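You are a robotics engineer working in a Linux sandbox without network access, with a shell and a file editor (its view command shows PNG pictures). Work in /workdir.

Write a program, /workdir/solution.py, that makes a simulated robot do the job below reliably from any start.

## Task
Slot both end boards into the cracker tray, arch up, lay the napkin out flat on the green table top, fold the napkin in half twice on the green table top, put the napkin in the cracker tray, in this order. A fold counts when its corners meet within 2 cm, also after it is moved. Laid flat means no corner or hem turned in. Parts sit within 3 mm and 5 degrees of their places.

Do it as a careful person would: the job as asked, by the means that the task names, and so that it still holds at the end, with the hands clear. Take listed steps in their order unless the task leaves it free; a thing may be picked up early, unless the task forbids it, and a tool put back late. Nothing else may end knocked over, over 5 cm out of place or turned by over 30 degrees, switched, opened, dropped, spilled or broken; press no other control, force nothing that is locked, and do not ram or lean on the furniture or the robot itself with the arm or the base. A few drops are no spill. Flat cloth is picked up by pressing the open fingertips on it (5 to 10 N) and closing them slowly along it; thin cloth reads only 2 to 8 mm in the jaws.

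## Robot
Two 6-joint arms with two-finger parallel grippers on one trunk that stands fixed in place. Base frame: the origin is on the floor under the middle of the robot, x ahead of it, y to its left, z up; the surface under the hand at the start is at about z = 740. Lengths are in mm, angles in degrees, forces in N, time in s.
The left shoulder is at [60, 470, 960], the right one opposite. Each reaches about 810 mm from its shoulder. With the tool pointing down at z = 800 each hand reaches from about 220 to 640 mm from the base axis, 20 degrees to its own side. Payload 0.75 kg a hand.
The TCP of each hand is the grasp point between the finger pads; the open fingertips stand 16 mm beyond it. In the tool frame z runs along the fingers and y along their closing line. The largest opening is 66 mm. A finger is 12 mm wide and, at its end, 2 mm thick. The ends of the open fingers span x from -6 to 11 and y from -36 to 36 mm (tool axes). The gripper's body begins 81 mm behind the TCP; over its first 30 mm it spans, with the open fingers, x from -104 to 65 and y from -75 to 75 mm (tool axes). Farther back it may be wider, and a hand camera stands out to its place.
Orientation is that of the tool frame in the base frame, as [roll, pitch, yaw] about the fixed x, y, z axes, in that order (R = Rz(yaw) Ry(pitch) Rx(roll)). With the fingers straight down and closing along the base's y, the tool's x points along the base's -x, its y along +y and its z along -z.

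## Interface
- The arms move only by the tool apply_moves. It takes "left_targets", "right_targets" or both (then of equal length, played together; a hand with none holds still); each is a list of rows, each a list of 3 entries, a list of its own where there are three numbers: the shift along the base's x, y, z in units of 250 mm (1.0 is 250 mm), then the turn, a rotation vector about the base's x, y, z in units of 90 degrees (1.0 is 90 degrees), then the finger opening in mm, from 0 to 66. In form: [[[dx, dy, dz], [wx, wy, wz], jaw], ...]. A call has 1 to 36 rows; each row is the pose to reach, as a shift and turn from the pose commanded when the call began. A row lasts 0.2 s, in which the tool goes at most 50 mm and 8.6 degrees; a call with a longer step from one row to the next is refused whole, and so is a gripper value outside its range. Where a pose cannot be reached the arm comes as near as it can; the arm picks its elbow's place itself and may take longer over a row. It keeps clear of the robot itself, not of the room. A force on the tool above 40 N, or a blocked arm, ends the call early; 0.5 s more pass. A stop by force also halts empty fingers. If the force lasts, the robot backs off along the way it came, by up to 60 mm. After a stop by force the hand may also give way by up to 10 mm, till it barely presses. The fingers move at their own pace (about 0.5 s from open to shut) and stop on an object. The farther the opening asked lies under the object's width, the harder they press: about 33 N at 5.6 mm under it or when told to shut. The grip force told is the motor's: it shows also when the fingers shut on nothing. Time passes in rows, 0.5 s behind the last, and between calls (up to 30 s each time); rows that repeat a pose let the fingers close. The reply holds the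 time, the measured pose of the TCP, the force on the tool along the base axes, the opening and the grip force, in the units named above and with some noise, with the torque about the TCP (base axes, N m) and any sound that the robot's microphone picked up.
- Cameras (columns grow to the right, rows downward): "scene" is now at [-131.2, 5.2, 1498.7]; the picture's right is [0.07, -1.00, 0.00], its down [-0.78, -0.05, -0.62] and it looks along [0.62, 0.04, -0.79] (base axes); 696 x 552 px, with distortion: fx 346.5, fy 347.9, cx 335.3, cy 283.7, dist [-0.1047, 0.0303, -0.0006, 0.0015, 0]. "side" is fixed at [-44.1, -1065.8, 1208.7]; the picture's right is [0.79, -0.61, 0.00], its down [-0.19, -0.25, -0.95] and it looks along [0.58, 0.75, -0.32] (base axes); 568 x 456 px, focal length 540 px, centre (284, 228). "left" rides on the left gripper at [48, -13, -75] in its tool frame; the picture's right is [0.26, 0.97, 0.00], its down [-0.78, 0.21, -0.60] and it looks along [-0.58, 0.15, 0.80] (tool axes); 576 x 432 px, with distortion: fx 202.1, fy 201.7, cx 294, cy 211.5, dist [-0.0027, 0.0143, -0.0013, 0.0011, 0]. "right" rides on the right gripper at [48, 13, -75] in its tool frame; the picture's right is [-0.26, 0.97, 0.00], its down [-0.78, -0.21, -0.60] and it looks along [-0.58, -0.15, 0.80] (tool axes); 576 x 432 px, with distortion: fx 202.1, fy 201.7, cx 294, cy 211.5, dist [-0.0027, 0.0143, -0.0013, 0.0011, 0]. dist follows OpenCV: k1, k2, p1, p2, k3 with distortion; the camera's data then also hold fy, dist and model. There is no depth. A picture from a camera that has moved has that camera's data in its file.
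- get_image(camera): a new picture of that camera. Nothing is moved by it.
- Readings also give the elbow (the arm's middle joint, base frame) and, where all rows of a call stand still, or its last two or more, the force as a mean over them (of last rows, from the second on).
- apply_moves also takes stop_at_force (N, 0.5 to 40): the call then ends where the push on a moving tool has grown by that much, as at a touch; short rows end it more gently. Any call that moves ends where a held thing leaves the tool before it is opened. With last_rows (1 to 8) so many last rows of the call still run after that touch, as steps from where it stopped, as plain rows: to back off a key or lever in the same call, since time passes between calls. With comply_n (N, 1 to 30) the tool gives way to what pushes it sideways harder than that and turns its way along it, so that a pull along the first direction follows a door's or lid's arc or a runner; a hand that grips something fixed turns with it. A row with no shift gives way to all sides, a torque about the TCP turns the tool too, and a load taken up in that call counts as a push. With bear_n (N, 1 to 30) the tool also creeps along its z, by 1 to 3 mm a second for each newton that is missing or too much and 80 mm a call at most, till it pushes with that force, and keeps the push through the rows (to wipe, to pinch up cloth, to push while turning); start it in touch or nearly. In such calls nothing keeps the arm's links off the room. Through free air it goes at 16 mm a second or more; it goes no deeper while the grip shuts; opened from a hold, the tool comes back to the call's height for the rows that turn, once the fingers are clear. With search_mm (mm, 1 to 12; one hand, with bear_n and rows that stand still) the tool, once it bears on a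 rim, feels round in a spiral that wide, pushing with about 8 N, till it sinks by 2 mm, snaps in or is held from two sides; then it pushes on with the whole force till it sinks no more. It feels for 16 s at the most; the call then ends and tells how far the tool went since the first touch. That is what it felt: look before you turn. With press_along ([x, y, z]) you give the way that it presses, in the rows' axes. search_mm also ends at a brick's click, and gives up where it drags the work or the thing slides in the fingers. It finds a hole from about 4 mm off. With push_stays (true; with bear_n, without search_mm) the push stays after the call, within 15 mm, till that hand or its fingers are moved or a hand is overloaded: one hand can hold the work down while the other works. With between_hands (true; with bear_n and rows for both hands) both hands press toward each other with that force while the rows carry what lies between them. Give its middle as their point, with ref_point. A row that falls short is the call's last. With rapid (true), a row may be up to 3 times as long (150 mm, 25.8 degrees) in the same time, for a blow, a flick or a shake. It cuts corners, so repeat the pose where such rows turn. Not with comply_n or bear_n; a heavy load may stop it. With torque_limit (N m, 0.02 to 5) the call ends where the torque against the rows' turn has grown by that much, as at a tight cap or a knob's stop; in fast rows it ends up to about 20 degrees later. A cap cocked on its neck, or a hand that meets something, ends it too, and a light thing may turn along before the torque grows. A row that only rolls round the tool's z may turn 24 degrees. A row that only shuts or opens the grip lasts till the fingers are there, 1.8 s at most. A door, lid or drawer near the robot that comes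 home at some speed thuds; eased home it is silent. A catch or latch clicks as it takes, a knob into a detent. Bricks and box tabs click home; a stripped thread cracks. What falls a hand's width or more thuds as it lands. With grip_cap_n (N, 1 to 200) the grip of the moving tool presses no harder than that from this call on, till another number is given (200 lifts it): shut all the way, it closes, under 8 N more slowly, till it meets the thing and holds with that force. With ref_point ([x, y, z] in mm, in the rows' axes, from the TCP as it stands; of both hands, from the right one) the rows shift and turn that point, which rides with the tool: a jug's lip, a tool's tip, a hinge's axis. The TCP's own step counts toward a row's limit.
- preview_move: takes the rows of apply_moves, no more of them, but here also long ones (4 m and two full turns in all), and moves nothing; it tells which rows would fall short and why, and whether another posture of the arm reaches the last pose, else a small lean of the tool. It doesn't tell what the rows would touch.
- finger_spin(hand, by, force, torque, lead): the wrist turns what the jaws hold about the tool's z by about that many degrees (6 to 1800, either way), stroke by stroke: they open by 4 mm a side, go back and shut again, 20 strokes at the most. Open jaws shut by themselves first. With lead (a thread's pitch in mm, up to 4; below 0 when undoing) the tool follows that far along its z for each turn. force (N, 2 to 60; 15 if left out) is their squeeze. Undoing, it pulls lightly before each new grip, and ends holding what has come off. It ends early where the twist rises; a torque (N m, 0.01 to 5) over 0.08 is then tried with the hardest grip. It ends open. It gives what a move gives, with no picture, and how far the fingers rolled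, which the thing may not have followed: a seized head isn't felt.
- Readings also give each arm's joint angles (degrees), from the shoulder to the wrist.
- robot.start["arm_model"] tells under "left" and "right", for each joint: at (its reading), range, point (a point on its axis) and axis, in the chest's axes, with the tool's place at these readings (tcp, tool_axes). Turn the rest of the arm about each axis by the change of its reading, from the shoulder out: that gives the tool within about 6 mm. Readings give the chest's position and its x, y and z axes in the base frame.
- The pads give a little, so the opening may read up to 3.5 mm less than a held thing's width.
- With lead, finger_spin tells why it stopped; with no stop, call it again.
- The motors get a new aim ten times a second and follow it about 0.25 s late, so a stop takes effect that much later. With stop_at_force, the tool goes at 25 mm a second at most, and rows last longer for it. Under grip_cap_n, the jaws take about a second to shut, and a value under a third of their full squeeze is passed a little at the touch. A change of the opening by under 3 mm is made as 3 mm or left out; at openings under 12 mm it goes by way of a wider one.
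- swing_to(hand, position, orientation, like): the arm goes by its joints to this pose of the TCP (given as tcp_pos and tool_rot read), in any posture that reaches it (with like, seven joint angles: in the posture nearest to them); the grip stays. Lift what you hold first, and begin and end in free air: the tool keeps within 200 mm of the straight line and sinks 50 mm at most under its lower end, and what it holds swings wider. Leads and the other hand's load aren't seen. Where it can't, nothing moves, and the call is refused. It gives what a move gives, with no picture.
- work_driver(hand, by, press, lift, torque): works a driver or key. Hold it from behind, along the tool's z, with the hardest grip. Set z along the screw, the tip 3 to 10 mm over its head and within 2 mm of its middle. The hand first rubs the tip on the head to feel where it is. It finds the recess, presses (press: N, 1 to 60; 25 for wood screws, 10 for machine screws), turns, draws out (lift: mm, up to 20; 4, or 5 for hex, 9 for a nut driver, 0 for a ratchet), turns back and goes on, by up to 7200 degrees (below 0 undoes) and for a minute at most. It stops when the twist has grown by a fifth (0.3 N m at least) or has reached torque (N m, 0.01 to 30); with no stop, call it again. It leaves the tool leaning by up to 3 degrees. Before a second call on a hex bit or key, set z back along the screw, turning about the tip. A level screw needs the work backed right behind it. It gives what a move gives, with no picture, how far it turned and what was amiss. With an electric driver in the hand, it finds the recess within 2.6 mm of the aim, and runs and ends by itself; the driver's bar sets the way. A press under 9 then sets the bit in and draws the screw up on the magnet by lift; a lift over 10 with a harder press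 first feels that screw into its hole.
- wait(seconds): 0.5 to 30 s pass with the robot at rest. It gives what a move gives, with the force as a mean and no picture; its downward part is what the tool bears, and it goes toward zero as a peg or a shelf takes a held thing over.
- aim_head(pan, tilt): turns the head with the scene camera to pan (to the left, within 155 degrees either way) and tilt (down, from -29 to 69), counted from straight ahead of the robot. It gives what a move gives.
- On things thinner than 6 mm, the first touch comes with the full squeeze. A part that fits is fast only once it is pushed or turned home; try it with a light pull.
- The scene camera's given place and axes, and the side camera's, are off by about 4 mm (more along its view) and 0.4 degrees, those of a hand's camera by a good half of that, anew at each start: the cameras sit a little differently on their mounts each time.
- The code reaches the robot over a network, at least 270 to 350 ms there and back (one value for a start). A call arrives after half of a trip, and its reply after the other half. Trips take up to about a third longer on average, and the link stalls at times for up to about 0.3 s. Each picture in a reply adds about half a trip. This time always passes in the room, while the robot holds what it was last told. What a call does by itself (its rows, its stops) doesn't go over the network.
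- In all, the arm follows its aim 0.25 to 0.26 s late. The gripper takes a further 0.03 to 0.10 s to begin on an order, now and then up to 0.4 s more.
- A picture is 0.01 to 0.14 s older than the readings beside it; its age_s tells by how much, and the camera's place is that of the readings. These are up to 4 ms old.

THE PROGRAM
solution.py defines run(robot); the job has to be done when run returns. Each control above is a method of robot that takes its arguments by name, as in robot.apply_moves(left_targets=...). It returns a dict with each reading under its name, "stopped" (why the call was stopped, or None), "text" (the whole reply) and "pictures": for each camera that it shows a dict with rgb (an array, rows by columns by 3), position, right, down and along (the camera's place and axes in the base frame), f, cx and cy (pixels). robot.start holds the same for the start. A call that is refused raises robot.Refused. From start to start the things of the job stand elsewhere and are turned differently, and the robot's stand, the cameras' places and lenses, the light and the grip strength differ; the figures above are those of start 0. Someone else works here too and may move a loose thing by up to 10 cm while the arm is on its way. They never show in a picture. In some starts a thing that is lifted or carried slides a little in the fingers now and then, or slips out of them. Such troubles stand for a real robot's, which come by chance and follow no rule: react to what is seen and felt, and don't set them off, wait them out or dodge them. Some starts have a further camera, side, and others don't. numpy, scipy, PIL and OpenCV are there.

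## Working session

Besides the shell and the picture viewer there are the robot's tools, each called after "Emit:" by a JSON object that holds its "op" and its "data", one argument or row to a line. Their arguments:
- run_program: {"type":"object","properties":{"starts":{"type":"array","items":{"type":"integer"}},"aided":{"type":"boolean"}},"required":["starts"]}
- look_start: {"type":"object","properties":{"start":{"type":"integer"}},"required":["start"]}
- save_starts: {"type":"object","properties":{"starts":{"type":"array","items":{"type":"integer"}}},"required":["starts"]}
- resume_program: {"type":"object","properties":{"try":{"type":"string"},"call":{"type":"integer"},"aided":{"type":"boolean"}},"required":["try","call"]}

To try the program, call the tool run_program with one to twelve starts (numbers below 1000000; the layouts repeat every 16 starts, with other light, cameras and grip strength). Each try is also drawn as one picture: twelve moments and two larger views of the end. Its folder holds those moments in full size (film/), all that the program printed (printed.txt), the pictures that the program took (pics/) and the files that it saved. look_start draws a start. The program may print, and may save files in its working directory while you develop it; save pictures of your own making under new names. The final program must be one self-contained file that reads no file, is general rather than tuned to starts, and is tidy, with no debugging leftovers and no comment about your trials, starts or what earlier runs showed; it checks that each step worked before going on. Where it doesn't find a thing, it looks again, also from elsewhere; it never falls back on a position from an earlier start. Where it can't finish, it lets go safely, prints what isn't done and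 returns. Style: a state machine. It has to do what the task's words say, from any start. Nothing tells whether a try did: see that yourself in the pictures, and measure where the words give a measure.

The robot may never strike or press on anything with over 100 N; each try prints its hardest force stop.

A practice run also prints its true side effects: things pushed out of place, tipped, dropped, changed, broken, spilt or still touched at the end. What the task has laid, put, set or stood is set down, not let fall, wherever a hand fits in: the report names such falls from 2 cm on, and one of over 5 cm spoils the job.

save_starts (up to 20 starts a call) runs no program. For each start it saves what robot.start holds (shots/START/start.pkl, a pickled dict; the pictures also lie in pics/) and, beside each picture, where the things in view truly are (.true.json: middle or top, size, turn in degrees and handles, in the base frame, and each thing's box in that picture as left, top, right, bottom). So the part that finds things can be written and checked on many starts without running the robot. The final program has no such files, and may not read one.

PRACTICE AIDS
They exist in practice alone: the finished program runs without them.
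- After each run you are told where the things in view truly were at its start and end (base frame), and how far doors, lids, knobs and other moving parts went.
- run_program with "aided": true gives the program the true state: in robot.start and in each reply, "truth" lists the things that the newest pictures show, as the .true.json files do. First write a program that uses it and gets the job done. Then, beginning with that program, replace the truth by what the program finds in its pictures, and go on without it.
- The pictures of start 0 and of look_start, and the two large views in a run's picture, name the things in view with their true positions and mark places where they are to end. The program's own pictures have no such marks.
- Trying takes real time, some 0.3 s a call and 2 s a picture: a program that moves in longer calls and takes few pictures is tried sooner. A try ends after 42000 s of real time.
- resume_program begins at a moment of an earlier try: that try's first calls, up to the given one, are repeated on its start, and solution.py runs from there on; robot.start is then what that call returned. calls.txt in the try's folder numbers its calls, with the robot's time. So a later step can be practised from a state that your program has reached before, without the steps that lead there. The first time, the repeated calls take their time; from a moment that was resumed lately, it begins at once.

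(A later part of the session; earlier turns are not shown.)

```bash
cd /workdir; cat src/g_cloth.py; cat src/h_plans.py
```

```text
# ---------------------------------------------------------------- the napkin as the scene camera shows it

SIDE, CHECK_PERIOD = 340.0, 29.8
RIGHT_HEM, FAR_HEM, LEFT_HEM, NEAR_HEM = range(4)


class Cloth:
    """The napkin's outline on the table, the four straight sides that fit it best, and the run of its checks."""

    def __init__(self, table):
        self.chart = table.chart
        self.outline = self.find_outline(table)
        mask = np.zeros(table.cloth.shape, np.uint8)
        mask = cv2.fillPoly(mask, [np.round(self.chart.cells(self.outline)[:, ::-1] * 16).astype(np.int32)], 1, shift=4) > 0
        self.points = self.chart.place(np.argwhere(mask))
        self.share = cv2.contourArea(self.outline[:, :2].astype(np.float32)) / SIDE ** 2
        self.middle = self.points.mean(axis=0)
        self.depth = self.chart.cell * (depth_in(mask) - np.where(mask, 1, 0))
        self.hull = np.sort(spatial.ConvexHull(self.outline[:, :2]).vertices)
        self.grain = self.find_grain(table.yellow, mask)
        self.corners, self.ragged = self.fit_sides()
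        sides = np.roll(self.corners, -1, axis=0) - self.corners
        self.lengths = np.linalg.norm(sides, axis=1)
        self.normals = np.array([unit(sides[k - 1] - sides[k - 3]) for k in range(4)])
        self.blunt = spatial.distance.cdist(self.corners, self.outline).min(axis=1)
        self.peaks = self.outline[(self.outline @ (self.corners - np.roll(self.corners, 2, axis=0)).T).argmax(axis=0)]
        self.skew = np.linalg.norm(self.corners[0] - self.corners[2]) - np.linalg.norm(self.corners[1] - self.corners[3])

    def find_outline(self, table):
        """Points round the cloth, counter-clockwise, where the picture's red falls off most steeply."""
        contour = max(cv2.findContours(table.cloth.astype(np.uint8), cv2.RETR_LIST, cv2.CHAIN_APPROX_NONE)[0], key=len)
        contour = contour[:, 0, ::-1].copy()
        rough = self.chart.place(contour if cv2.contourArea(contour, oriented=True) > 0 else contour[::-1])
        rough = ndimage.gaussian_filter1d(rough, 1.0, axis=0, mode="wrap")
        outward = np.cross(ndimage.gaussian_filter1d(rough, 2.0, axis=0, order=1, mode="wrap"), UP)
        outward /= np.linalg.norm(outward, axis=1, keepdims=True) + 1e-9
        steps = np.arange(-8.0, 4.1)
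        red = self.chart.value(table.red, (rough[:, None] + steps[:, None] * outward[:, None]).reshape(-1, 3))
        fall = np.maximum(-np.diff(red.reshape(len(rough), -1), axis=1), 0) ** 2 + 1e-5
        fall = ndimage.gaussian_filter1d(fall, 1.0, axis=0, mode="wrap")
        return rough + outward * (fall @ (steps[1:] - 0.5) / fall.sum(axis=1))[:, None]

    def find_grain(self, yellow, mask):
        """Per cell a complex number: its angle is four times the checks' bearing, its size (to 1) how plain they are."""
        window = ndimage.find_objects(mask.astype(np.uint8))[0]
        inside, x, y = grown(mask, -1)[window], self.chart.x[window], self.chart.y[window]

        def mean(image):
            return cv2.GaussianBlur((image * inside).astype(np.float32), (0, 0), 17 / self.chart.cell)

        weight = mean(1.0) + 1e-3
        signal, grain = yellow[window] - mean(yellow[window]) / weight, np.zeros(mask.shape, complex)
        for angle in range(0, 180, 10):
            phase = 2 * math.pi / CHECK_PERIOD * (x * heading(angle)[0] + y * heading(angle)[1])
            power = mean(signal * np.cos(phase)) ** 2 + mean(signal * np.sin(phase)) ** 2
            grain[window] += power * np.exp(4j * math.radians(angle))
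        grain[window] /= weight * mean(signal ** 2) + 1e-6
        return grain

    def fit_sides(self):
        """Corners (counter-clockwise from near right), and how far the outline strays from the side after each."""
        yaw = wrap(cv2.minAreaRect(self.outline[self.hull, :2].astype(np.float32))[2], 90)
        normals = np.array([heading(yaw - 90 + 90 * k) for k in range(4)])
        behind = (self.outline @ normals.T).max(axis=0) - self.outline @ normals.T
        lines, ragged = [], []
        for k, normal in enumerate(normals):
            along = np.cross(UP, normal)
            points = self.outline[behind.argmin(axis=1) == k]
            if len(points) < 8:
                points = self.outline[np.argsort(behind[:, k])[:8]]
            u, v = points @ along, points @ normal
            slope, level = 0.0, np.percentile(v, 70)
            for scale in (12, 6, 3, 2):
                slope, level = np.polyfit(u, v, 1, w=1 / (1 + ((v - slope * u - level) / scale) ** 2))
            slope = np.clip(slope, -0.6, 0.6)
            lines.append(np.r_[(normal - slope * along)[:2], level])
            ragged.append(np.percentile(np.abs(v - slope * u - level), 97))
        lines = np.array(lines)
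        corners = [np.linalg.solve(lines[[k - 1, k], :2], lines[[k - 1, k], 2]) for k in range(4)]
        return np.c_[corners, np.full(4, TABLE_Z)], np.array(ragged)

    @property
    def nearly_open(self):
        return self.share > 0.8 and self.lengths.min() > 260 and self.blunt.max() < 45

    @property
    def tuck(self):
        """How much of the napkin's length is missing at the near hem, on the worse side."""
        return max(SIDE + 6 - self.lengths[0] + self.blunt[0], SIDE + 6 - self.lengths[2] + self.blunt[3])

    def worst_hem(self, suspect):
        """The hem that seems most turned in. Missing length is put down to the hem on the suspect side, or else the near one."""
        bent, short = np.maximum(self.blunt - 4, 0), np.maximum(SIDE + 3 - self.lengths, 0)
        need = bent + np.roll(bent, -1) + np.maximum(self.ragged - 5, 0) + 0.5 * np.maximum(np.roll(short, 1), np.roll(short, -1))
        return np.argmax((need + 0.5) * np.where(self.normals @ suspect > 0.7, 1.6, 1) * [0.8, 0.7, 0.8, 1])

    @property
    def flaws(self):
        """How far the napkin is from lying flat and square; under 1 it does."""
        return max((SIDE + 6 - self.lengths.min()) / 10, self.blunt.max() / 7, self.ragged.max() / 10, abs(self.skew) / 14,
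                   (1.03 - self.share) / 0.04)

    @property
    def folded(self):
        """Whether the outline is that of the napkin folded twice, with no layer standing out."""
        return (np.abs(self.lengths - SIDE / 2 - 2).max() < 19 and self.ragged.max() < 14 and self.blunt.max() < 24
                and abs(self.skew) < 28)

    def corner_toward(self, direction):
        """The corner that points this way most nearly, and the direction in which it does."""
        k = np.argmax(self.corners @ direction)
        return self.corners[k], unit(self.corners[k] - self.corners[k - 2])

    def tips(self):
        """Indices of the outline's points at which its convex hull turns."""
        kept = self.hull
        while len(kept) > 3:
            before, here, after = (self.outline[np.roll(kept, step)] for step in (1, 0, -1))
            areas = np.cross(here - before, after - here)[:, 2]
            if np.min(areas / np.linalg.norm(after - before, axis=1)) > 6:
                break
            kept = np.delete(kept, np.argmin(areas / np.linalg.norm(after - before, axis=1)))
        return kept

    def edges(self, leading):
        """(cost, start, end) of stretches of the outline, counter-clockwise; the more like a whole hem, the cheaper."""
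        found = []
        for i, j in itertools.permutations(self.tips(), 2):
            a, b = self.outline[i], self.outline[j]
            length, along = np.linalg.norm(b - a), unit(b - a)
            outward = np.cross(along, UP)
            off = (np.roll(self.outline, -i, axis=0)[:(j - i) % len(self.outline) + 1] - a) @ outward
            if not 140 < length < 420 or off.max() > 50:
                continue
            strip = a + np.linspace(0.1, 0.9, 12)[:, None] * (b - a) - 16 * outward
            turned = (self.grain * np.exp(-4j * math.radians(bearing(along)))).real
            beyond = np.mean(np.abs((self.points[::7] - (a + b) / 2) @ along) > length / 2 + 10)
            found.append((abs(length - SIDE) / (20 if self.nearly_open else 45) + np.mean(np.maximum(off, -0.6 * off)) / 5 + 6 * beyond
                          + 2.5 * (1 - min(self.chart.value(turned, strip).mean(), 1)) + 2 * max(outward @ leading, 0), a, b))
        return sorted(found, key=lambda edge: edge[0])

    def spot(self, target, along, gap, margin):
        """The point nearest the target at which both open fingertips stand this far inside the outline."""
        steps = np.arange(-90, 91, 2.0)
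        points = (target + np.stack(np.meshgrid(steps, steps, [0.0]), axis=-1)).reshape(-1, 3)
        depth = [self.chart.value(self.depth, points + part * gap / 2 * heading(along)) for part in (-1, 0, 1)]
        points = points[np.min(depth, axis=0) >= margin]
        return points[np.linalg.norm(points - target, axis=1).argmin()] if len(points) else None


def find_hem(shot, point, outward):
    """(normal, distance from the origin) of the cloth's outermost edge near a point on its level; or None."""
    u, v = np.meshgrid(np.arange(-26, 27, 2.0), np.arange(-24, 24.1, 0.5), indexing="ij")
    along = np.cross(UP, outward)
    pixels = shot.pixels((point + u[..., None] * along + v[..., None] * outward).reshape(-1, 3)).reshape(*u.shape, 2)
    cloth = np.clip((shot.sample(shot.red, pixels) - 0.04) / 0.09, 0, 1)
    seen = shot.clear(pixels) & (shot.sample(shot.light, pixels) > 0.2)
    step = ndimage.correlate1d(cloth, np.array([1, 1, 1, 0, -1, -1, -1]) / 3, axis=1)
    step = np.where(ndimage.minimum_filter1d(seen, 7, axis=1), step, 0)
    rows = np.flatnonzero(step.max(axis=1) > 0.45)
    if len(rows) < 8:
        return None
    u, v = u[rows, 0], v[0, step[rows].argmax(axis=1)]
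    slope, level = 0.0, np.median(v)
    for scale in (4.0, 2.0, 1.5):
        slope, level = np.polyfit(u, v, 1, w=1 / (1 + ((v - slope * u - level) / scale) ** 2))
    normal = outward - np.clip(slope, -0.2, 0.2) * along
    return normal, normal @ point + level


def find_corner(shot, corner, outward):
    """Where the two hems meet in a close view of a corner that is expected here and points this way; or None."""
    normals = [rot_z(side) @ outward for side in (45, -45)]
    for _ in range(2):
        hems = [find_hem(shot, corner - 34 * other, normal) for normal, other in (normals, normals[::-1])]
        if None in hems:
            return None
        corner = np.r_[np.linalg.solve([normal[:2] for normal, _ in hems], [level for _, level in hems]), corner[2]]
    return corner


# ---------------------------------------------------------------- plans for the napkin

CORNER_INSET, HEM_INSET, CREASE_AHEAD, BITE_DEPTH, PIN_INSET = 15.0, 13.0, 15.0, 21.0, 32.0
WHOLE_HANG, HALF_HANG, WHOLE_SPAN = 290.0, 155.0, 298.0
DRAW_GAP, HEM_DRAW, HEM_LEAD = 36.0, 40.0, 35.0
HALF_DIAGONAL = SIDE / 4 * math.sqrt(2)

# The second fold: degrees that the swung half has yet to go, and degrees by which it stands up from the table.
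SWING = ((165, 13), (150, 14), (135, 14), (120, 14), (105, 16), (90, 20), (75, 26), (60, 33), (45, 40), (30, 40),
         (20, 40), (7, 40), (5, 26), (2, 13), (0, 4))


class Lay:
    """A way to lay down cloth that hangs from the hands: they come down while they draw it along the table."""

    def __init__(self, end, line, way, run):
        self.end, self.line, self.way, self.run = np.array([end[0], end[1], TABLE_Z]), line, way, run
        self.across, self.travel = heading(line), heading(line + 90 * way)

    def rectangle(self, width, length):
        """Points round the patch of table that reaches back from the hands' last place."""
        u, v = np.meshgrid(np.linspace(-length, 0, 13), np.linspace(-width / 2, width / 2, 13))
        rim = (np.abs(v) == width / 2) | (u == 0) | (u == -length)
        return self.end + u[rim, None] * self.travel + v[rim, None] * self.across

    def descent(self, length, low):
        """Marks (way still to go, height) for the point between the hands, from hanging free to this low one."""
        first, second = np.array([[self.run, length + 12], [self.run - 45, length - 18]])
        return [first, second, (second + low) / 2, low]

    def fold_course(self):
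        return self.places(self.descent(HALF_HANG, (max(self.run - 1.3 * HALF_HANG - 30, 12), 15)) + [(0, 6)])

    def hem_course(self):
        """For cloth held near its leading end: the hands set it down short of its place and then draw it on."""
        short = HEM_LEAD + HEM_DRAW
        return self.places(self.descent(WHOLE_HANG, (short - 4, 20)) + [(short, 3), (HEM_LEAD, 3)])

    def places(self, marks):
        return [self.end - back * self.travel + UP * height for back, height in marks]


class Pair:
    """Two hands that hold cloth between them, and how each is turned to the line from right to left."""

    def __init__(self, poses, ease=2.0):
        self.poses, self.ease = poses, ease
        left, right = (tip_of(T) for _, T in sorted(poses.items(), key=lambda item: item[0].name))
        self.middle, self.line, self.span = (left + right) / 2, bearing(left - right), np.linalg.norm((left - right)[:2])

    def station(self, middle, line=None):
        swing = 0.0 if line is None else wrap(line - self.line)
        half = heading(self.line + swing) * (self.span - self.ease) / 2
        return {arm: (middle + (half if arm.name == "left" else -half) + UP * arm.floor, tool_yaw(T) + swing)
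                for arm, T in self.poses.items()}

    def outward(self, arm):
        return heading(self.line) * (1 if arm.name == "left" else -1)


def strain(lay, span, height, lead=0.0):
    """A cost that grows as the hands get toward the end of their reach in a lay."""
    cost = 0.0
    for middle, easy in ((lay.end - lead * lay.travel, 640), (lay.end - lay.run * lay.travel, 770 - 0.15 * height)):
        for name, sign in (("left", 0.5), ("right", -0.5)):
            cost += (max(math.dist((middle + sign * span * lay.across)[:2], SHOULDER[name][:2]) - easy, 0) / 35) ** 2
    return cost


def lays(table, width, length, lines, ways, runs, overhang):
    """(cost, lay) of the lays that leave cloth of this size on the free table; overhang is the mm that cost 1."""
    ends = np.stack(np.meshgrid(np.arange(230, 700, 10.0), np.arange(-130, 300, 12.0), [0.0]), axis=-1).reshape(-1, 1, 3)
    front = max(table.near, NEAREST_TOUCH - 12)
    for line, way in itertools.product(lines, ways):
        shape = Lay((0, 0), line, way, 0)
        near, over = table.crowding(ends + shape.rectangle(width, length), 12, front + 8)
        costs = near / 6 + over / overhang + table.crowding(ends + shape.rectangle(width, 1), 0, front + 20)[1]
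        swept = [table.crowding(ends + shape.rectangle(width, run), 4, PLATFORM_X + 22) for run in runs]
        swept = np.array([(near + over) / 10 + (max(runs) - run) / 35 for (near, over), run in zip(swept, runs)])
        costs = costs + swept.min(axis=0)
        for k in np.flatnonzero(costs < costs.min() + 6):
            yield costs[k], Lay(ends[k, 0], line, way, runs[swept[:, k].argmin()])
< truncated lines 266-354 >
...s = [(cloth.spot(tip, bearing(along) + 90 + skew, PINCH_GAP, margin), skew) for skew in (0, -15, 15, -30, 30, -50, 50)]
        ends.append((tip, along, [(spot, skew) for spot, skew in spots if spot is not None]))
    for order in (ends, ends[::-1]):
        if order[0][1][1] < 0.3:
            found.append(best_together({arm: [
                (0.5 * cost + (abs(skew) / 25) ** 1.5 + max(np.linalg.norm(spot - tip) - 44, 0) / 15, T) for spot, skew in spots
                for cost, T in table.stances(arm, spot, bearing(along) + 90 + skew)]
                for arm, (tip, along, spots) in zip(arms, order)}, PINCH_GAP))
    return [grasp for grasp in found if grasp and Pair(grasp[1]).span > 110]


def plan_hang(table, edges, cloth, arms, home, margin):
    """(cost, poses, way to lay) for the best of these edges to lift the napkin by; or None."""
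    lay_cost = {way: min(cost for cost, _ in openings(table, home, way, WHOLE_SPAN)) for way in (1, -1)}
    plans = []
    for cost, a, b in edges[:8]:
        if plans and cost > min(plan[0] for plan in plans) - 0.3:
            break
        for effort, poses in edge_grasps(table, cloth, arms, a, b, margin):
            pair = Pair(poses)
            way = 1 if np.cross(b - a, UP) @ heading(pair.line + 90) > 0 else -1
            if plan_lift(table, pair, home):
                plans.append((cost + 0.4 * effort + 0.15 * (lay_cost[way] - min(lay_cost.values())) + 0.7 * (way < 0), poses, way))
    return min(plans, key=lambda plan: plan[0], default=None)


def plan_peel(table, cloth, arm, side):
    """(pose, path) to pinch the napkin's tip on this side and carry it over the rest, to the table's free left part; or None."""
    tip, end = cloth.outline[np.argmax(cloth.outline @ side)], np.array([table.near + 110, 380, TABLE_Z + 10])
    spots = [(along, cloth.spot(tip, along, PINCH_GAP, 13)) for along in range(0, 180, 30)]
    grasps = [(cost + np.linalg.norm(spot - tip) / 10, T) for along, spot in spots if spot is not None
              for cost, T in table.stances(arm, spot, along)]
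    for _, T in sorted(grasps, key=lambda grasp: grasp[0])[:6]:
        path = table.carry({arm: T}, [{arm: (tip_of(T) + part * (end - tip_of(T)) + UP * height, tool_yaw(T))}
                                      for part, height in ((0.03, 30), (0.25, 200), (0.55, 230), (0.8, 90), (1, 0))])
        if path:
            return {arm: T}, path
    return None


def plan_drag(table, cloth, arms, goal):
    """{arm: path} for a stroke that slides the napkin toward a goal by its foremost part; or None."""
    shift, options = goal - cloth.middle, []
    inner = cloth.points[table.chart.value(cloth.depth, cloth.points) > 16]
    for arm, ahead in itertools.product(arms, (200, 50, 0) if len(inner) else ()):
        start = inner[np.linalg.norm(inner - cloth.middle - ahead * unit(shift), axis=1).argmin()]
        for part in (1.0, 0.8, 0.6):
            found = table.strokes(arm, np.linspace(start, start + part * shift, 3))
            options += [(cost + 10 * (1 - part) + (200 - ahead) / 150, {arm: path}) for cost, path in found]
            if found:
                break
    return min(options, key=lambda option: option[0])[1] if options else None


def resting_place(table, arms, home):
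    """The corners of the best place for the open napkin: all on the free table, and handy for folding."""
    places = []
    for dx, dy, yaw in itertools.product(range(-8, 41, 8), range(-48, 49, 12), (0, -6, 6)):
        corners = home + [dx, dy, 0] + (SIDE / 2 + 3) * np.array([[-1, -1, 0], [1, -1, 0], [1, 1, 0], [-1, 1, 0]]) @ rot_z(yaw).T
        near, over = table.crowding(np.linspace(corners, np.roll(corners, -1, axis=0), 12).reshape(-1, 3), 14, table.near + 26)
        reach = max(math.dist(corners[:2, :2].mean(axis=0), SHOULDER["right"][:2]) - 560, 0)
        places.append((near / 3 + (over / 9) ** 2 + reach / 15 + (dx / 40) ** 2 + (dy / 50) ** 2 + abs(yaw) / 5, corners))
    places = [(cost, fold_grasp(table, arms, (corners[[0, 2]] + corners[[1, 3]]) / 2 + [8, 0, 0]), corners)
              for cost, corners in sorted(places, key=lambda place: place[0])[:20]]
    return min(places, key=lambda place: place[0] + (0.3 * place[1][0] if place[1] else 10))[2]


def pair_strokes(table, arms, courses, spin=0.0):
    """Paths for the left and the right fingertips through a series of pairs of points; or None."""
    choice = best_together({arm: table.strokes(arm, courses[:, k], spin) for k, arm in enumerate(arms)}, STROKE_GAP)
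    return choice and choice[1]


def plan_turn(table, cloth, arms, end, spin):
    """Strokes that turn the napkin counter-clockwise by this angle while its middle goes to this place; or None."""
    start, across = cloth.middle, heading(90 - spin / 2)

    def courses(points, bulge):
        return np.array([start + part * (end - start) + np.multiply(bulge, math.sin(math.pi * part))
                         + (points - start) @ rot_z(part * spin).T for part in np.linspace(0, 1, 7)])

    options = []
    for bulge in itertools.product(range(-80, 21, 20), range(-20, 101, 20), [0]):
        near, over = table.crowding(courses(cloth.outline[::4], bulge)[1:-1].reshape(-1, 3), 10, table.near)
        options.append((near + (over / 45) ** 2 + np.linalg.norm(bulge) / 50, bulge))
    extent = np.percentile((cloth.points - start) @ across, [100, 0])
    for (cost, bulge), part in itertools.product(sorted(options)[:8], (0.8, 0.68, 0.56, 0.44)):
        grips = [cloth.spot(start + part * reach * across, 0, 0, 16) for reach in extent]
        strokes = cost < 22 and all(grip is not None for grip in grips) and pair_strokes(table, arms, courses(grips, bulge), spin)
        if strokes:
            return strokes
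    return None


def plan_swivel(table, cloth, arms, home, a, b):
    """Strokes that bring this edge of the napkin to where both hands can take it, toward the robot if that is the nearer way."""
    facing = bearing(np.cross(b - a, UP))
    spin = -facing if abs(facing) < 55 else wrap(180 - facing)
    for part in (0.8, 0.55):
        edge = home + rot_z(part * spin) @ ((a + b) / 2 - cloth.middle)
        strokes = plan_turn(table, cloth, arms, home - [max(edge[0] - 565, 0), 0, 0], part * spin)
        if strokes:
            return strokes
    return None


def plan_shove(table, cloth, arms, rest):
    """Strokes that stretch the napkin sideways and push it toward the robot until its near part hangs over the edge; or None."""
    far = table.edge + SIDE - np.clip(2 * cloth.tuck + 30, 80, 110)
    sides = np.array([unit(cloth.corners[3] - cloth.corners[2]), unit(cloth.corners[0] - cloth.corners[1])])
    for back, inset in itertools.product((0, 25, 50), (42, 60)):
        x = max(NEAREST_TOUCH + 4, table.edge + 22, table.near + 8) + back
        starts = cloth.corners[[2, 1]] + (far - x) * sides + np.outer([inset, -inset], cloth.normals[RIGHT_HEM])
        ends = [[x, rest[:, 1].mean() + side * (SIDE / 2 + 5 - inset), TABLE_Z] for side in (1, -1)]
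        strokes = pair_strokes(table, arms, np.linspace(starts, ends, 3))
        if strokes:
            return strokes
    return None


def plan_draw_back(table, cloth, arms, rest):
    """Strokes that draw the napkin to its resting place, as near its far corners as the hands reach; or None."""
    options = {arm: [] for arm in arms}
    for (arm, k, side), back, inward in itertools.product(zip(arms, (2, 1), (1, -1)), range(0, 201, 40), (0, 50, 100)):
        start = cloth.spot(cloth.peaks[k] - [back, side * inward, 0], 0, 0, 16)
        if start is not None and len(options[arm]) < 40:
            course = np.linspace(start, start + rest[k] - cloth.corners[k] + [0, 2 * side, 0], 3)
            options[arm] += [(cost + (back + inward) / 20, path) for cost, path in table.strokes(arm, course)]
    choice = best_together(options, STROKE_GAP)
    return choice and choice[1]


def fold_grasp(table, arms, ends):
    """The best (cost, poses) to pinch a line across the napkin near both ends, with wrist roll to spare in the left hand."""
    left_end, right_end = sorted(ends, key=lambda end: -end[1])
    inward, options = unit(right_end - left_end), {}
    for arm, end, sign in zip(arms, (left_end, right_end), (1, -1)):
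        options[arm] = [(cost + (skew / 15) ** 2, T) for skew in (0, -12, 12, -24, 24, -36, 36) for cost, T in table.stances(
            arm, end + sign * inward * (HEM_INSET + PINCH_GAP / 2 * math.sin(math.radians(abs(skew)))), bearing(inward) + 90 + skew)
            if sign < 0 or T[:3, 0] @ inward > 0]
    return best_together(options, PINCH_GAP)


def swing_path(table, arm, T, other_end, travel):
    """The path, or None, on which a hand swings its end of a crease round by way of the hems onto the other end.

    The half that goes along turns over on its diagonal. It is kept up toward the end, or it would drag the lying half.
    """
    centre = np.r_[((tip_of(T) + other_end) / 2 + CREASE_AHEAD * travel)[:2], TABLE_Z]
    home = (other_end - centre) * [1, 1, 0]
    sweep = wrap(bearing(home) - bearing(tip_of(T) - centre))
    lever = unit(travel + unit((other_end - tip_of(T)) * [1, 1, 0]))
    stations = []
    for to_go, raised in SWING:
        part, (cosine, sine, _) = 1 - to_go / 180, heading(raised)
        spoke = home * (1 - 0.02 * min(1, 4 * math.sin(math.pi * part))) + (home @ lever) * (lever * (cosine - 1) + UP * sine)
        stations.append({arm: (centre + rot_z(sweep * (part - 1)) @ spoke + UP * arm.floor,
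                               tool_yaw(T) + 180 * np.sign(sweep) * part)})
    return table.carry({arm: T}, stations)


def tray_distance(tray, points):
    """How far points lie from the tray's outline."""
    return np.linalg.norm(np.maximum(np.abs(apply(inverse(tray), points)[..., :2]) - [125, 128], 0), axis=-1)


def plan_fold(table, arms, corners, tray):
    """(grasp poses, lay, paths) that halve the napkin with the hems far, where the left hand can halve it again."""
    left, right = arms
    middles = (corners + np.roll(corners, -1, axis=0)) / 2

    def handiness(lay):
        near_end = lay.end - lay.across * pair.span / 2
        centre = lay.end - lay.across * SIDE / 4 - lay.travel * (SIDE / 4 - CREASE_AHEAD)
        corner = np.array([max(centre[0], table.near + HALF_DIAGONAL + 10), centre[1] - HALF_DIAGONAL, TABLE_Z])
        gap = tray_distance(tray, corner) - 55
        return (max(gap / 70, -gap / 12) ** 2 + ((corner[0] - centre[0]) / 30) ** 2 + ((lay.line - 90) / 15) ** 2
                + (max(math.dist(near_end[:2], SHOULDER["left"][:2]) - 570, 0) / 14) ** 2
                + (max(math.dist(corner[:2], SHOULDER["right"][:2]) - 560, 0) / 40) ** 2
                + (wrap(lay.line - pair.line) / 50) ** 2 + strain(lay, pair.span, HALF_HANG))

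    def paths_of(lay):
        paths = lay_paths(table, pair, lay, lay.fold_course())
        return paths and swing_path(table, left, paths[left][-1], tip_of(paths[right][-1]), lay.travel) and paths

    grasps = filter(None, (fold_grasp(table, arms, middles[[k, k + 2]]) for k in (0, 1)))
    for _, poses in sorted(grasps, key=lambda grasp: grasp[0] + abs(wrap(Pair(grasp[1]).line - 90)) / 20):
        pair = Pair(poses, ease=0.0)
        plan = best_lay([(cost + handiness(lay), lay) for cost, lay in lays(
            table, pair.span + 30, HALF_HANG + 8, (80, 90, 100), [1], (200, 225), 1)], paths_of)
        if plan:
            return (poses, *plan)
    return None


class Haul:
    """The way of the folded napkin, drawn by one corner, over the tray's left side and along a diagonal of its floor."""

    def __init__(self, tray, centre):
        self.frame = pose(tray[:3, 3], rot_z(wrap(yaw_of(tray), 90) - 90))
        over_board = abs(self.frame[:3, 0] @ tray[:3, 1]) > 0.7
        self.rim = TRAY_FLOOR + BOARD_HEIGHT if over_board else WALL_TOP
        self.side = 1 if apply(inverse(self.frame), centre)[1] < 15 else -1
        self.direction = unit((self.place(-125, -52, 0) - centre) * [1, 1, 0])

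    def place(self, inward, aside, height):
        return apply(self.frame, [inward, self.side * aside, height])

    def path(self, arm, T):
        """Poses from this one on, or None. The hand stays above the rim until little of the napkin is left outside."""
        marks = [(-125, -52, self.rim + 42, 0, 0), (-60, -50, self.rim + 58, 8, 0), (0, -18, self.rim / 3 + 88, 28, 0),
                 (46, 36, 72, 40, 4), (70, 68, 40, 45, 8), (76, 76, TRAY_FLOOR + 4, 45, 10)]
        ahead, about = yaw_of(self.frame), 180 * (T[:3, 0] @ self.direction < 0)
        poses = [tip_pose(self.place(inward, aside, height + arm.floor), ahead + about + self.side * yaw, lean, ahead + self.side * yaw)
                 for inward, aside, height, yaw, lean in marks]
        poses = [arm.nearest(P) for P in [shifted(blend(T, poses[0], 0.5), UP * 10)] + poses]
        return poses if min(map(arm.slack, poses)) > 0 and arm.follows([T] + poses) else None


def plan_twist(table, arms, cloth, outward, tray):
    """(arm, first pose, last pose) for open fingertips that turn the folded napkin's open corner toward the tray; or None."""
    centre, places, found = cloth.corners.mean(axis=0), [], []
    for shift in itertools.product(range(-30, 31, 6), range(-30, 31, 6), [0]):
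        direction = Haul(tray, centre + shift).direction
        corners = centre + shift + HALF_DIAGONAL * np.array([heading(bearing(direction) + 90 * k) for k in range(4)])
        gap = tray_distance(tray, corners[0]) - 50
        places.append((np.dot(table.crowding(corners, 8, table.near + 6), [0.2, 0.2]) + max(gap / 90, -gap / 8) ** 2
                       + (np.linalg.norm(shift) / 28) ** 2, np.array(shift), wrap(bearing(direction) - bearing(outward))))
    _, shift, angle = min(places, key=lambda place: place[0])
    for arm, yaw, lean in itertools.product(arms, range(0, 360, 15), (0, 10, 20)):
        first, last = (touch_pose(centre + part * shift, yaw + part * angle, lean, None, WIDE_GAP) for part in (0, 1))
        slack = min(table.bears(arm, blend(first, last, part), WIDE_GAP) for part in (0, 0.5, 1))
        if slack > 0 and abs(arm.joints(first)[5] - arm.joints(last)[5]) < abs(angle) + 30:
            found.append((effort(arm, first, slack) + effort(arm, last, slack) + lean / 10, arm, first, last))
    return min(found, key=lambda option: option[0])[1:] if found else None


def plan_bite(table, arms, corner, outward, haul):
    """Poses for the right hand's open fingertips on either side of the napkin's corner and the left hand's on the opposite one."""
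    left, right = arms
    stances = table.stances(right, corner - outward * BITE_DEPTH, bearing(outward) + 90, WIDE_GAP)
    bites = [(cost + 4 * (T[:3, 0] @ outward < 0), T) for cost, T in stances if haul.path(right, T)]
    pin = corner - outward * (2 * HALF_DIAGONAL - PIN_INSET)
    choice = best_together({left: [(cost, T) for cost, (T,) in table.strokes(left, [pin])], right: bites}, WIDE_GAP)
    return choice and choice[1]
```

```bash
cd /workdir; cat src/f_boards.py; cat dev/e46.py; cat dev/trace.py; cat dev/e43.py; cat build.sh
```

```text
# ---------------------------------------------------------------- the end boards

GRIP_Z, BOARD_JAW, SLOT_DEPTH, CARRY_LIFT = BOARD_HEIGHT - 13, 30.0, WALL_TOP - TRAY_FLOOR, 84.0
GRIPS = [(yaw, lean, along) for yaw in (0, 180) for lean in (30, 35, 20, 10, 0) for along in (0, -15, 15, -30, 30, -42, 42)]


def board_grip(yaw, lean, along):
    """The tool on a board's top edge, in the board's axes."""
    return tool_pose([along, 0, GRIP_Z], yaw, lean) @ pose([-PAD_X, 0, 0])


def keeps_clear(T, gap, bodies, margin=4.0):
    points = apply(T, hand_points(gap))
    low = points[points[:, 2] < PLATFORM_TOP + 6]
    return not np.any(low[:, 0] < PLATFORM_X + 6) and all(body.clearance(points) > margin for body in bodies)


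def ease(arm, T, heights):
    """A cost that grows toward the end of the arm's reach at a pose and these heights over it; inf beyond."""
    slack = min(arm.slack(shifted(T, UP * height)) for height in heights)
    return np.inf if slack < 2 else (max(9 - slack, 0) / 4) ** 2


def tipped_poses(arm, board, grip, height):
    """(cost, tool pose, degrees) for a grip on a board that is tipped toward the robot about this height."""
    pivot = pose(UP * height)
    for tipped in (0, 4, 8, 12, 18, 26):
        T = board @ pivot @ pose(rotation=rot_x(tipped)) @ inverse(pivot) @ grip
        cost = ease(arm, T, (0, 45)) + (tipped / 6) ** 2 + 8 * (tipped > 8)
        if cost < np.inf:
            yield cost, T, tipped
        if cost < 0.5:
            return


def ways_to_take(arm, board, others, grips=GRIPS):
    """(cost, tool pose, opening, grip) for a board in the rack."""
    found = []
    for yaw, lean, along in grips:
        grip = board_grip(yaw, lean, along)
        for cost, T, tipped in tipped_poses(arm, board, grip, 25):
            if keeps_clear(T, BOARD_JAW, others):
                found.append((cost + ((lean - 30) / 25) ** 2 + (along / 40) ** 2, T, BOARD_JAW + 0.7 * tipped, grip))
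    return sorted(found, key=lambda way: way[0])


def ways_to_seat(arm, start, grip, tray, side):
    """(cost, the board's pose in the tray's axes) for a board held with this grip, coming from the start pose."""
    found = []
    for half_turn in (0, 180):
        seat = slot_pose(side) @ pose(rotation=rot_z(half_turn))
        T = tray[0].frame.world @ seat @ grip
        cost = ease(arm, T, (0, CARRY_LIFT))
        if cost < np.inf and keeps_clear(T, BOARD_JAW, tray):
            roll = arm.joints(T)[5]
            found.append((cost + (max(abs(roll) - 110, 0) / 50) ** 2 + abs(roll - arm.joints(start)[5]) / 150, seat))
    return sorted(found, key=lambda way: way[0])


def plan_fetch(arm, rack, tray, side):
    """The best (tool pose, opening) that takes the rack's nearest board so that it can go into this slot."""
    plans = []
    for cost, T, jaw, grip in ways_to_take(arm, rack[1].frame.world, rack[2:] + tray)[:30]:
        plans += [(cost + way[0], T, jaw) for way in ways_to_seat(arm, T, grip, tray, side)[:1]]
    if not plans:
        raise Setback("the board is out of reach")
    return min(plans, key=lambda plan: plan[0])[1:]


def plan_pull(arm, rack, grip, tray, table, before):
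    """The least (move in its own axes, tool pose) that brings the rack within easy reach, after the moves before."""
    home, options = rack[0].frame.world, []
    outline = np.array([[x, y, 0] for x in np.linspace(-118, 118, 9) for y in (-40, 40)])
    walls = Body(Solid([box([-125, 125], [-128, 128], [-50, 50])]), tray[0].frame)
    margin = min(walls.clearance(apply(home, outline)) - 1, 10)
    tallest = max(table.at(table.height, apply(home, outline)).max(), TABLE_Z + LOW_THINGS)
    for shift, swing in itertools.product((0, 10, 20, 30, 38, 55, 75), (0, -7, 7, -14, 14, -21, 21)):
        move = pose([0, -shift, 0], rot_z(swing))
        T, (distance, angle) = home @ move, apart(before @ move, pose())
        held = min(tipped_poses(arm, T @ rack[1].frame.local, grip, 8), key=lambda way: way[0], default=None)
        if (held is None or walls.clearance(apply(T, outline)) < margin
                or table.at(table.height, apply(T, outline)).max() > tallest):
            continue
        cost = 0.5 * held[0] + 3 * (shift != 0 or swing != 0) + (distance / 25) ** 2 + (angle / 15) ** 2
        cost += 30 * (distance > 42 or angle > 24)
        if len(rack) == 3:
            ways = ways_to_take(arm, T @ rack[2].frame.guess, tray, GRIPS[::3])
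            cost += ways[0][0] if ways else 60
        options.append((cost, move, held[1]))
    return min(options, key=lambda option: option[0])[1:] if options else (pose(), None)


class Joiner:
    """Moves boards from the rack into the tray with one hand, watching with its camera and the scene camera."""

    def __init__(self, rig, arm):
        self.rig, self.arm = rig, arm
        self.drift, self.grip = np.eye(4), None

    def look(self):
        return [self.rig.look(self.arm, 1.5, 0.5), self.rig.look()]

    def measure(self, shots, bodies, others=()):
        """Fits bodies to the pictures and notes how far the hand truly is from its reading; returns the agreements."""
        scores = fit(shots, bodies, others, outline=(9, 5), edge=(3, 2, 1.5))
        self.drift = self.arm.pose @ inverse(shots[0].hand.world)
        return scores

    def go(self, path, **options):
        return self.rig.move({self.arm: [self.drift @ T for T in path]}, **options)

    def back_off(self):
        self.rig.grip([self.arm], BOARD_JAW)
        self.rig.move({self.arm: self.arm.nearest(shifted(self.arm.pose, UP * 55))}, speed=110)
        self.grip = None

    def holds(self):
        return 5.0 < self.arm.gap < 13.0

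    def take(self, rack, T, jaw, tray):
        """Shuts the fingers on the rack's nearest board; returns the rack's bodies as seen from close by."""
        rig, arm = self.rig, self.arm
        on_board = inverse(rack[1].frame.world) @ T
        rig.travel({arm: shifted(T, UP * 45)}, jaw=jaw, height=880)
        rack = rack_bodies(rack[0].frame.world, [np.sign(body.frame.guess[1, 3]) for body in rack[1:]])
        scores = self.measure(self.look(), rack, tray)
        if scores[:, 1].mean() < 0.45:
            raise Setback("the board is not where it was")
        T = rack[1].frame.world @ on_board
        if self.go([shifted(T, UP * 30), T], speed=70, hold=1)["stopped"]:
            self.back_off()
            raise Setback("the fingers met something on the way to the board")
        rig.settle({arm: self.drift @ T})
        rig.grip([arm], 0.0)
        if not self.holds():
            self.back_off()
            raise Setback("the fingers did not get hold of the board")
        seen = inverse(rack[1].frame.world) @ inverse(self.drift) @ arm.pose
        yaw = 0 if seen[0, 0] > 0 else 180
        lean = math.degrees(math.atan2(seen[0, 2], -seen[2, 2])) * (1 if yaw == 0 else -1)
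        self.grip = tool_pose(seen[:3, 3] * [1, 0, 1], yaw, lean)
        return rack

    def pull(self, T):
        """Slides the rack over the table by the board that is held in it."""
        self.go([shifted(inverse(self.drift) @ self.arm.pose, UP * 1.5), shifted(T, UP * 1.5)], speed=45, hold=1)

    def lift(self):
        """Draws the board straight up to the height at which it is carried."""
        arm, start = self.arm, self.arm.pose
        rise = TABLE_Z + RACK_FLOOR + GRIP_Z + CARRY_LIFT - start[2, 3]
        if rise > 45:
            self.rig.move({arm: shifted(start, UP * 20)}, speed=50)
            self.rig.move({arm: [arm.nearest(shifted(start, UP * height)) for height in (45, rise)]}, speed=120)
        if not self.holds():
            raise Setback("the board slipped from the fingers")

    def board_in_hand(self, shots, others):
        """The held board as the pictures show it: where it was gripped, or else where it has slid to."""
        best, at_pads = (0.0, None), pose(self.grip[:3, 3])
        for drop, tilt in itertools.product((0, 9, -9, 18), (0, 10, -10, 22, -22)):
            slid = inverse(self.grip) @ at_pads @ pose(-UP * drop, rot_y(tilt)) @ inverse(at_pads)
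            board = Body(BOARD, Frame(slid, Play([5, 0.3, 4], [0.4, 3, 0.4]), Frame(self.arm.pose)))
            _, score = best_fit(shots, [[board]], others, outline=(9, 5), edge=(3, 2), likeness=board_likeness)
            best = max(best, (score, board.frame.local), key=lambda found: found[0])
            if score > 0.6:
                break
        if best[0] < 0.3:
            raise Setback("the board is not to be seen in the fingers")
        return Body(BOARD, Frame(best[1], Play([4, 0.3, 4], [0.4, 3, 0.4]), shots[0].hand))

    def aim(self, tray, seated):
        """Measures the tray and the board in the hand anew; returns the tray's bodies."""
        shots, tray = self.look(), tray_bodies(tray[0].frame.world, seated)
        board = self.board_in_hand(shots, tray)
        scores = self.measure(shots, tray + [board])
        self.grip = inverse(board.frame.local)
        if scores[:, 0].max() < 0.5:
            raise Setback("the tray is not where it was")
        return tray

    def seat(self, tray, seat, seated):
        """Enters one end of the board, lays it against the wall, then levels the board and presses it down."""
        def at(height, along=0.0, tilt=0.0):
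            return tray[0].frame.world @ seat @ pose([along * end, 0, height], rot_y(tilt * end)) @ self.grip

        rig, arm, end = self.rig, self.arm, np.sign(self.grip[0, 0])
        self.drift = np.eye(4)
        rig.travel({arm: at(SLOT_DEPTH + 20)}, height=TABLE_Z + GRIP_Z + CARRY_LIFT)
        for _ in range(3):
            tray = self.aim(tray, seated)
            goal = self.drift @ at(SLOT_DEPTH + 20)
            if np.dot(apart(arm.pose, goal), [1.0, 2.0]) < 12:
                break
            if not keeps_clear(at(0), BOARD_JAW, tray):
                raise Setback("the board has turned too far in the fingers")
            rig.move({arm: goal}, speed=80)
        self.go([at(SLOT_DEPTH + 12, -2.5, 3.5)], speed=60, hold=1)
        rig.settle({arm: self.drift @ at(SLOT_DEPTH + 12, -2.5, 3.5)}, 1.2)
        way = [at(SLOT_DEPTH - 3, -2.5, 3.5), at(SLOT_DEPTH - 3, 1.8, 3.5), at(SLOT_DEPTH - 12, 1.5)]
        if not self.go(way, speed=22, hold=1, stop_at_force=22)["stopped"]:
            self.go([at(12, 1.5)], speed=25, stop_at_force=22)
            rig.play({arm: [(arm.q, 0.0)] * 6}, bear_n=9, press_along=DOWN)
        if self.holds() and (inverse(self.drift) @ arm.pose)[2, 3] < at(7)[2, 3]:
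            tray = self.aim(tray, seated)
            off = inverse(at(0) @ inverse(self.grip)) @ inverse(self.drift) @ arm.pose @ inverse(self.grip)
            feet = apply(off, box([-BOARD_HALF, BOARD_HALF], [0], [0]))
            if np.abs(feet[:, 1]).max() < 4 and feet[:, 2].max() < 4:
                self.back_off()
                return tray
        rig.move({arm: arm.nearest(shifted(arm.pose, UP * 45))}, speed=70)
        raise Setback("the board did not go into its slot")

    def stand_in(self, tray):
        """Stands the held board on the tray's floor, across its corners, and lets go."""
        poses = [tray[0].frame.world @ pose(UP * TRAY_FLOOR, rot_z(yaw)) @ self.grip for yaw in (45, 135, 225, 315)]
        T = max(poses, key=self.arm.slack)
        self.rig.travel({self.arm: shifted(T, UP * 30)}, height=TABLE_Z + GRIP_Z + CARRY_LIFT + 20)
        self.rig.move({self.arm: T}, speed=25, stop_at_force=10)
        self.back_off()
def experiment(R):
    J=Job(R); restorejob(J,'/workdir/runs/026_start0/state_59.pkl'); J.visits=dict.fromkeys(STATES,0); J.setbacks=dict.fromkeys(STATES,0); J.smoothing=[]; J.view_napkin()
    for hem in (RIGHT_HEM,LEFT_HEM):
        Cloth.worst_hem=lambda c,l:hem
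        print(J.turn()); J.view_napkin(); print(naps()[-52:],'%.1f'%J.cloth.flaws)
def safe(f,*a,**k):
    try: f(*a,**k)
    except Exception as e: note('HOOK FAILED',repr(e))
def wrapm(owner,name,after=None,before=None):
    f=getattr(owner,name) if not isinstance(owner,dict) else owner[name]
    def g(*a,**k):
        if before: safe(before,*a,**k)
        try: r=f(*a,**k)
        except Setback as e:
            note('SETBACK in',name,e); raise
        if after: safe(after,r,*a,**k)
        return r
    if isinstance(owner,dict): owner[name]=g
    else: setattr(owner,name,g)
def tb():
    return [(t['name'][:5],t['centre'],t['yaw'],t['tilt']) for n in ('cracker tray','end board') for t in R.thing(n)]
def keepjob(J):
    d=dict(head=J.rig.head_error,arms={a.name:(a.offsets,a.mount,a.side,a.jaw) for a in (J.left,J.right)},floor=(J.left.floor,J.right.floor),
      tray=None if J.tray is None else J.tray[0].frame.world,extra=None if J.tray is None else J.tray[0].frame.world,grip=J.joiner.grip,
      vars={k:v for k,v in vars(J).items() if k not in('rig','arms','left','right','joiner','hands','tray','table','cloth','plan')})
    try: pickle.dump(d,open('state_%d.pkl'%(len(R.log)-1),'wb'))
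    except Exception as e: note('keep failed',e)
    R.save()
def restorejob(J,path):
    d=pickle.load(open(path,'rb')); restore(J.rig,path); vars(J).update(d.get('vars',{}))
    J.tray=tray_bodies(d['extra'],J.seated); J.joiner.grip=d.get('grip'); J.left.floor,J.right.floor=d.get('floor',(0,0))
def trace_states():
    for n in STATES:
        wrapm(Job,n,before=lambda J,n=n:(note('=====',n),keepjob(J)))
def watch_after(r,J,shots,free,others=()):
    held=[b for b in free if b.frame.parent is shots[0].hand]
    D=inverse(J.drift)@J.arm.pose
    note('watch',(r*100).round().tolist(),'drift',D[:3,3]-J.arm.pose[:3,3],turn_vector(J.drift[:3,:3].T))
    note('   fit',[(b.frame.world[:3,3].round(1).tolist(),round(yaw_of(b.frame.world),1)) for b in free],[b.frame.play.change for b in held],'true',tb())
wrapm(Joiner,'measure',watch_after)
wrapm(Joiner,'go',lambda r,J,path,**k:note('go err',(inverse(J.drift)@J.arm.pose)[:3,3]-path[-1][:3,3],turn_vector((inverse(J.drift)@J.arm.pose)[:3,:3]@path[-1][:3,:3].T),'F',J.arm.force,'gap',J.arm.gap))
wrapm(Joiner,'take',lambda r,J,*a:note('took gap',J.arm.gap,'F',J.arm.force,J.grip[:3,3],tb()))
wrapm(Joiner,'pull',lambda r,J,*a:note('pulled',tb()))
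wrapm(Joiner,'lift',lambda r,J,*a:note('lifted',J.arm.gap,tb()))
wrapm(Joiner,'seat',lambda r,J,*a:note('seated',tb()))
wrapm(globals(),'plan_pull',lambda r,*a:note('plan pull',r[0][1,3],yaw_of(r[0])))
wrapm(globals(),'calibrate',lambda r,rig,sc,views,t:note('calib',len(views),r[:3,3],yaw_of(r),rig.left.offsets,rig.right.offsets,tb()))
trace_states()
def nap():
    n=R.thing('napkin')
    return (n[0]['own_corners'],'top',n[0]['top_z'],'open',n[0]['lies_open']) if n else ('unseen',)
def naps():
    n=R.thing('napkin')
    if not n: return 'unseen'
    C=np.array(n[0]['own_corners']); D=spatial.distance.pdist(C)
    return ' '.join('(%d,%d,%d)'%(c[0],c[1],c[2]-740) for c in C)+' top %d open %.2f d %s'%(n[0]['top_z']-740,n[0]['lies_open'],np.sort(D).round().astype(int))
def st(arms): return ' '.join('%s tip %s F %s gap %.1f fl %.1f'%(a.name[0],a.tip.round(),a.force.round(),a.gap,a.floor) for a in arms)
def view_after(r,J):
    c=J.cloth; note('VIEW',naps(),'stowed',J.table.stowed is not None,'near',J.table.near)
    if c is not None: note('   cloth',c.corners[:,:2].round().astype(int).tolist(),'len',c.lengths.round(),'blunt',c.blunt.round(),'rag',c.ragged.round(),'area %.2f skew %.0f flaws %.1f'%(c.share,c.skew,c.flaws))
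wrapm(Job,'view_napkin',view_after)
wrapm(Hands,'pinch',lambda r,H,poses,*a:note('pinch',st(poses),naps()))
wrapm(Hands,'follow',lambda r,H,paths,*a,**k:note('follow',st(paths),naps()))
wrapm(Hands,'release',lambda r,H,arms,*a,**k:note('released',naps()))
wrapm(Hands,'draw',lambda r,H,paths,*a,**k:note('drawn',naps()))
wrapm(Hands,'unpinch',lambda r,H,arms,*a,**k:note('unpinched',naps()))
wrapm(Hands,'stretch',lambda r,H,a,b:(note('stretched',st([a,b]),'span %.0f'%np.linalg.norm(a.tip-b.tip)),H.rig.look()))
def posenote(poses): return ' '.join('%s %s yaw %.0f lean %.0f%s'%(a.name[0],tip_of(T)[:2].round(),tool_yaw(T),math.degrees(math.acos(min(-T[2,2],1))),' askew'*bool(askew(T))) for a,T in poses.items())
wrapm(Hands,'take',before=lambda H,poses,*a,**k:note('take',posenote(poses)))
wrapm(Hands,'draw',before=lambda H,S:note('stroke',*['%s by %s'%(posenote({a:P[0]}),(tip_of(P[-1])-tip_of(P[0]))[:2].round()) for a,P in S.items()]))
def laynote(lay): return 'end %s line %d travel %s run %d'%(lay.end[:2],lay.line,lay.travel[:2],lay.run)
wrapm(globals(),'plan_opening',lambda r,t,p,h,way:note('lay',laynote(r[0]),'FLIP' if r[0].way!=way else '',posenote({a:P[-1] for a,P in r[1].items()})))
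wrapm(globals(),'plan_fold',lambda r,*a:note('lay',r and laynote(r[1])))
wrapm(Cloth,'edges',lambda r,*a:note('edges',[(round(float(c),1),a[:2].astype(int).tolist(),b[:2].astype(int).tolist()) for c,a,b in r[:3]]))
wrapm(Job,'inspect',lambda r,J:note('END',naps(),tb()))
wrapm(Hands,'lay_out',lambda r,H,paths,*a:note('laid out',naps()))
wrapm(Hands,"bear",lambda r,H,rows,f,**k:note('  bear',f,*['%s tip %s tilt %.1f gap %.1f'%(a.name[0],a.tip.round(1),tilt_of(a.pose),a.gap) for a in rows]))
wrapm(globals(),'find_corner',lambda r,s,c,o:note('corner',c,'->',r,'out',o[:2]))
wrapm(Hands,'twist',lambda r,H,*a:note('twisted',naps()),before=lambda H,a,A,B:note('twist',posenote({a:A}),posenote({a:B})))
wrapm(Hands,"bite",lambda r,H,P,pin,arm,*a:H.rig.look(arm),before=lambda H,P,*a:note("bite",posenote(P)))
CAP=4300
def experiment(R):
    J=Job(R); state='orient'; seq=''
    while state!='done':
        if time.time()-R.t0>CAP and state in("hang","drag","shove","turn","retrieve","peel"): seq+='$'; break
        seq+={'spread':'','check_fold':'','set_down':'!','shove':'i','draw_back':'','stow':'T','fold':'F','fetch_board':'b','seat_board':'','orient':'','count_boards':'?'}.get(state,state[0])
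        state=J.step(state)
    keepjob(J); print(seq,J.steps_done,naps()[-62:])
#!/bin/bash
# build.sh            -> final program;  build.sh dev/x.py ... -> with harness and experiment
cd /workdir
if [ $# -eq 0 ]; then cat src/[a-z]_*.py > solution.py; else cat src/[a-z]_*.py dev/harness.py "$@" > solution.py; fi
python3 -m py_compile solution.py && rm -rf __pycache__; wc -l solution.py
```

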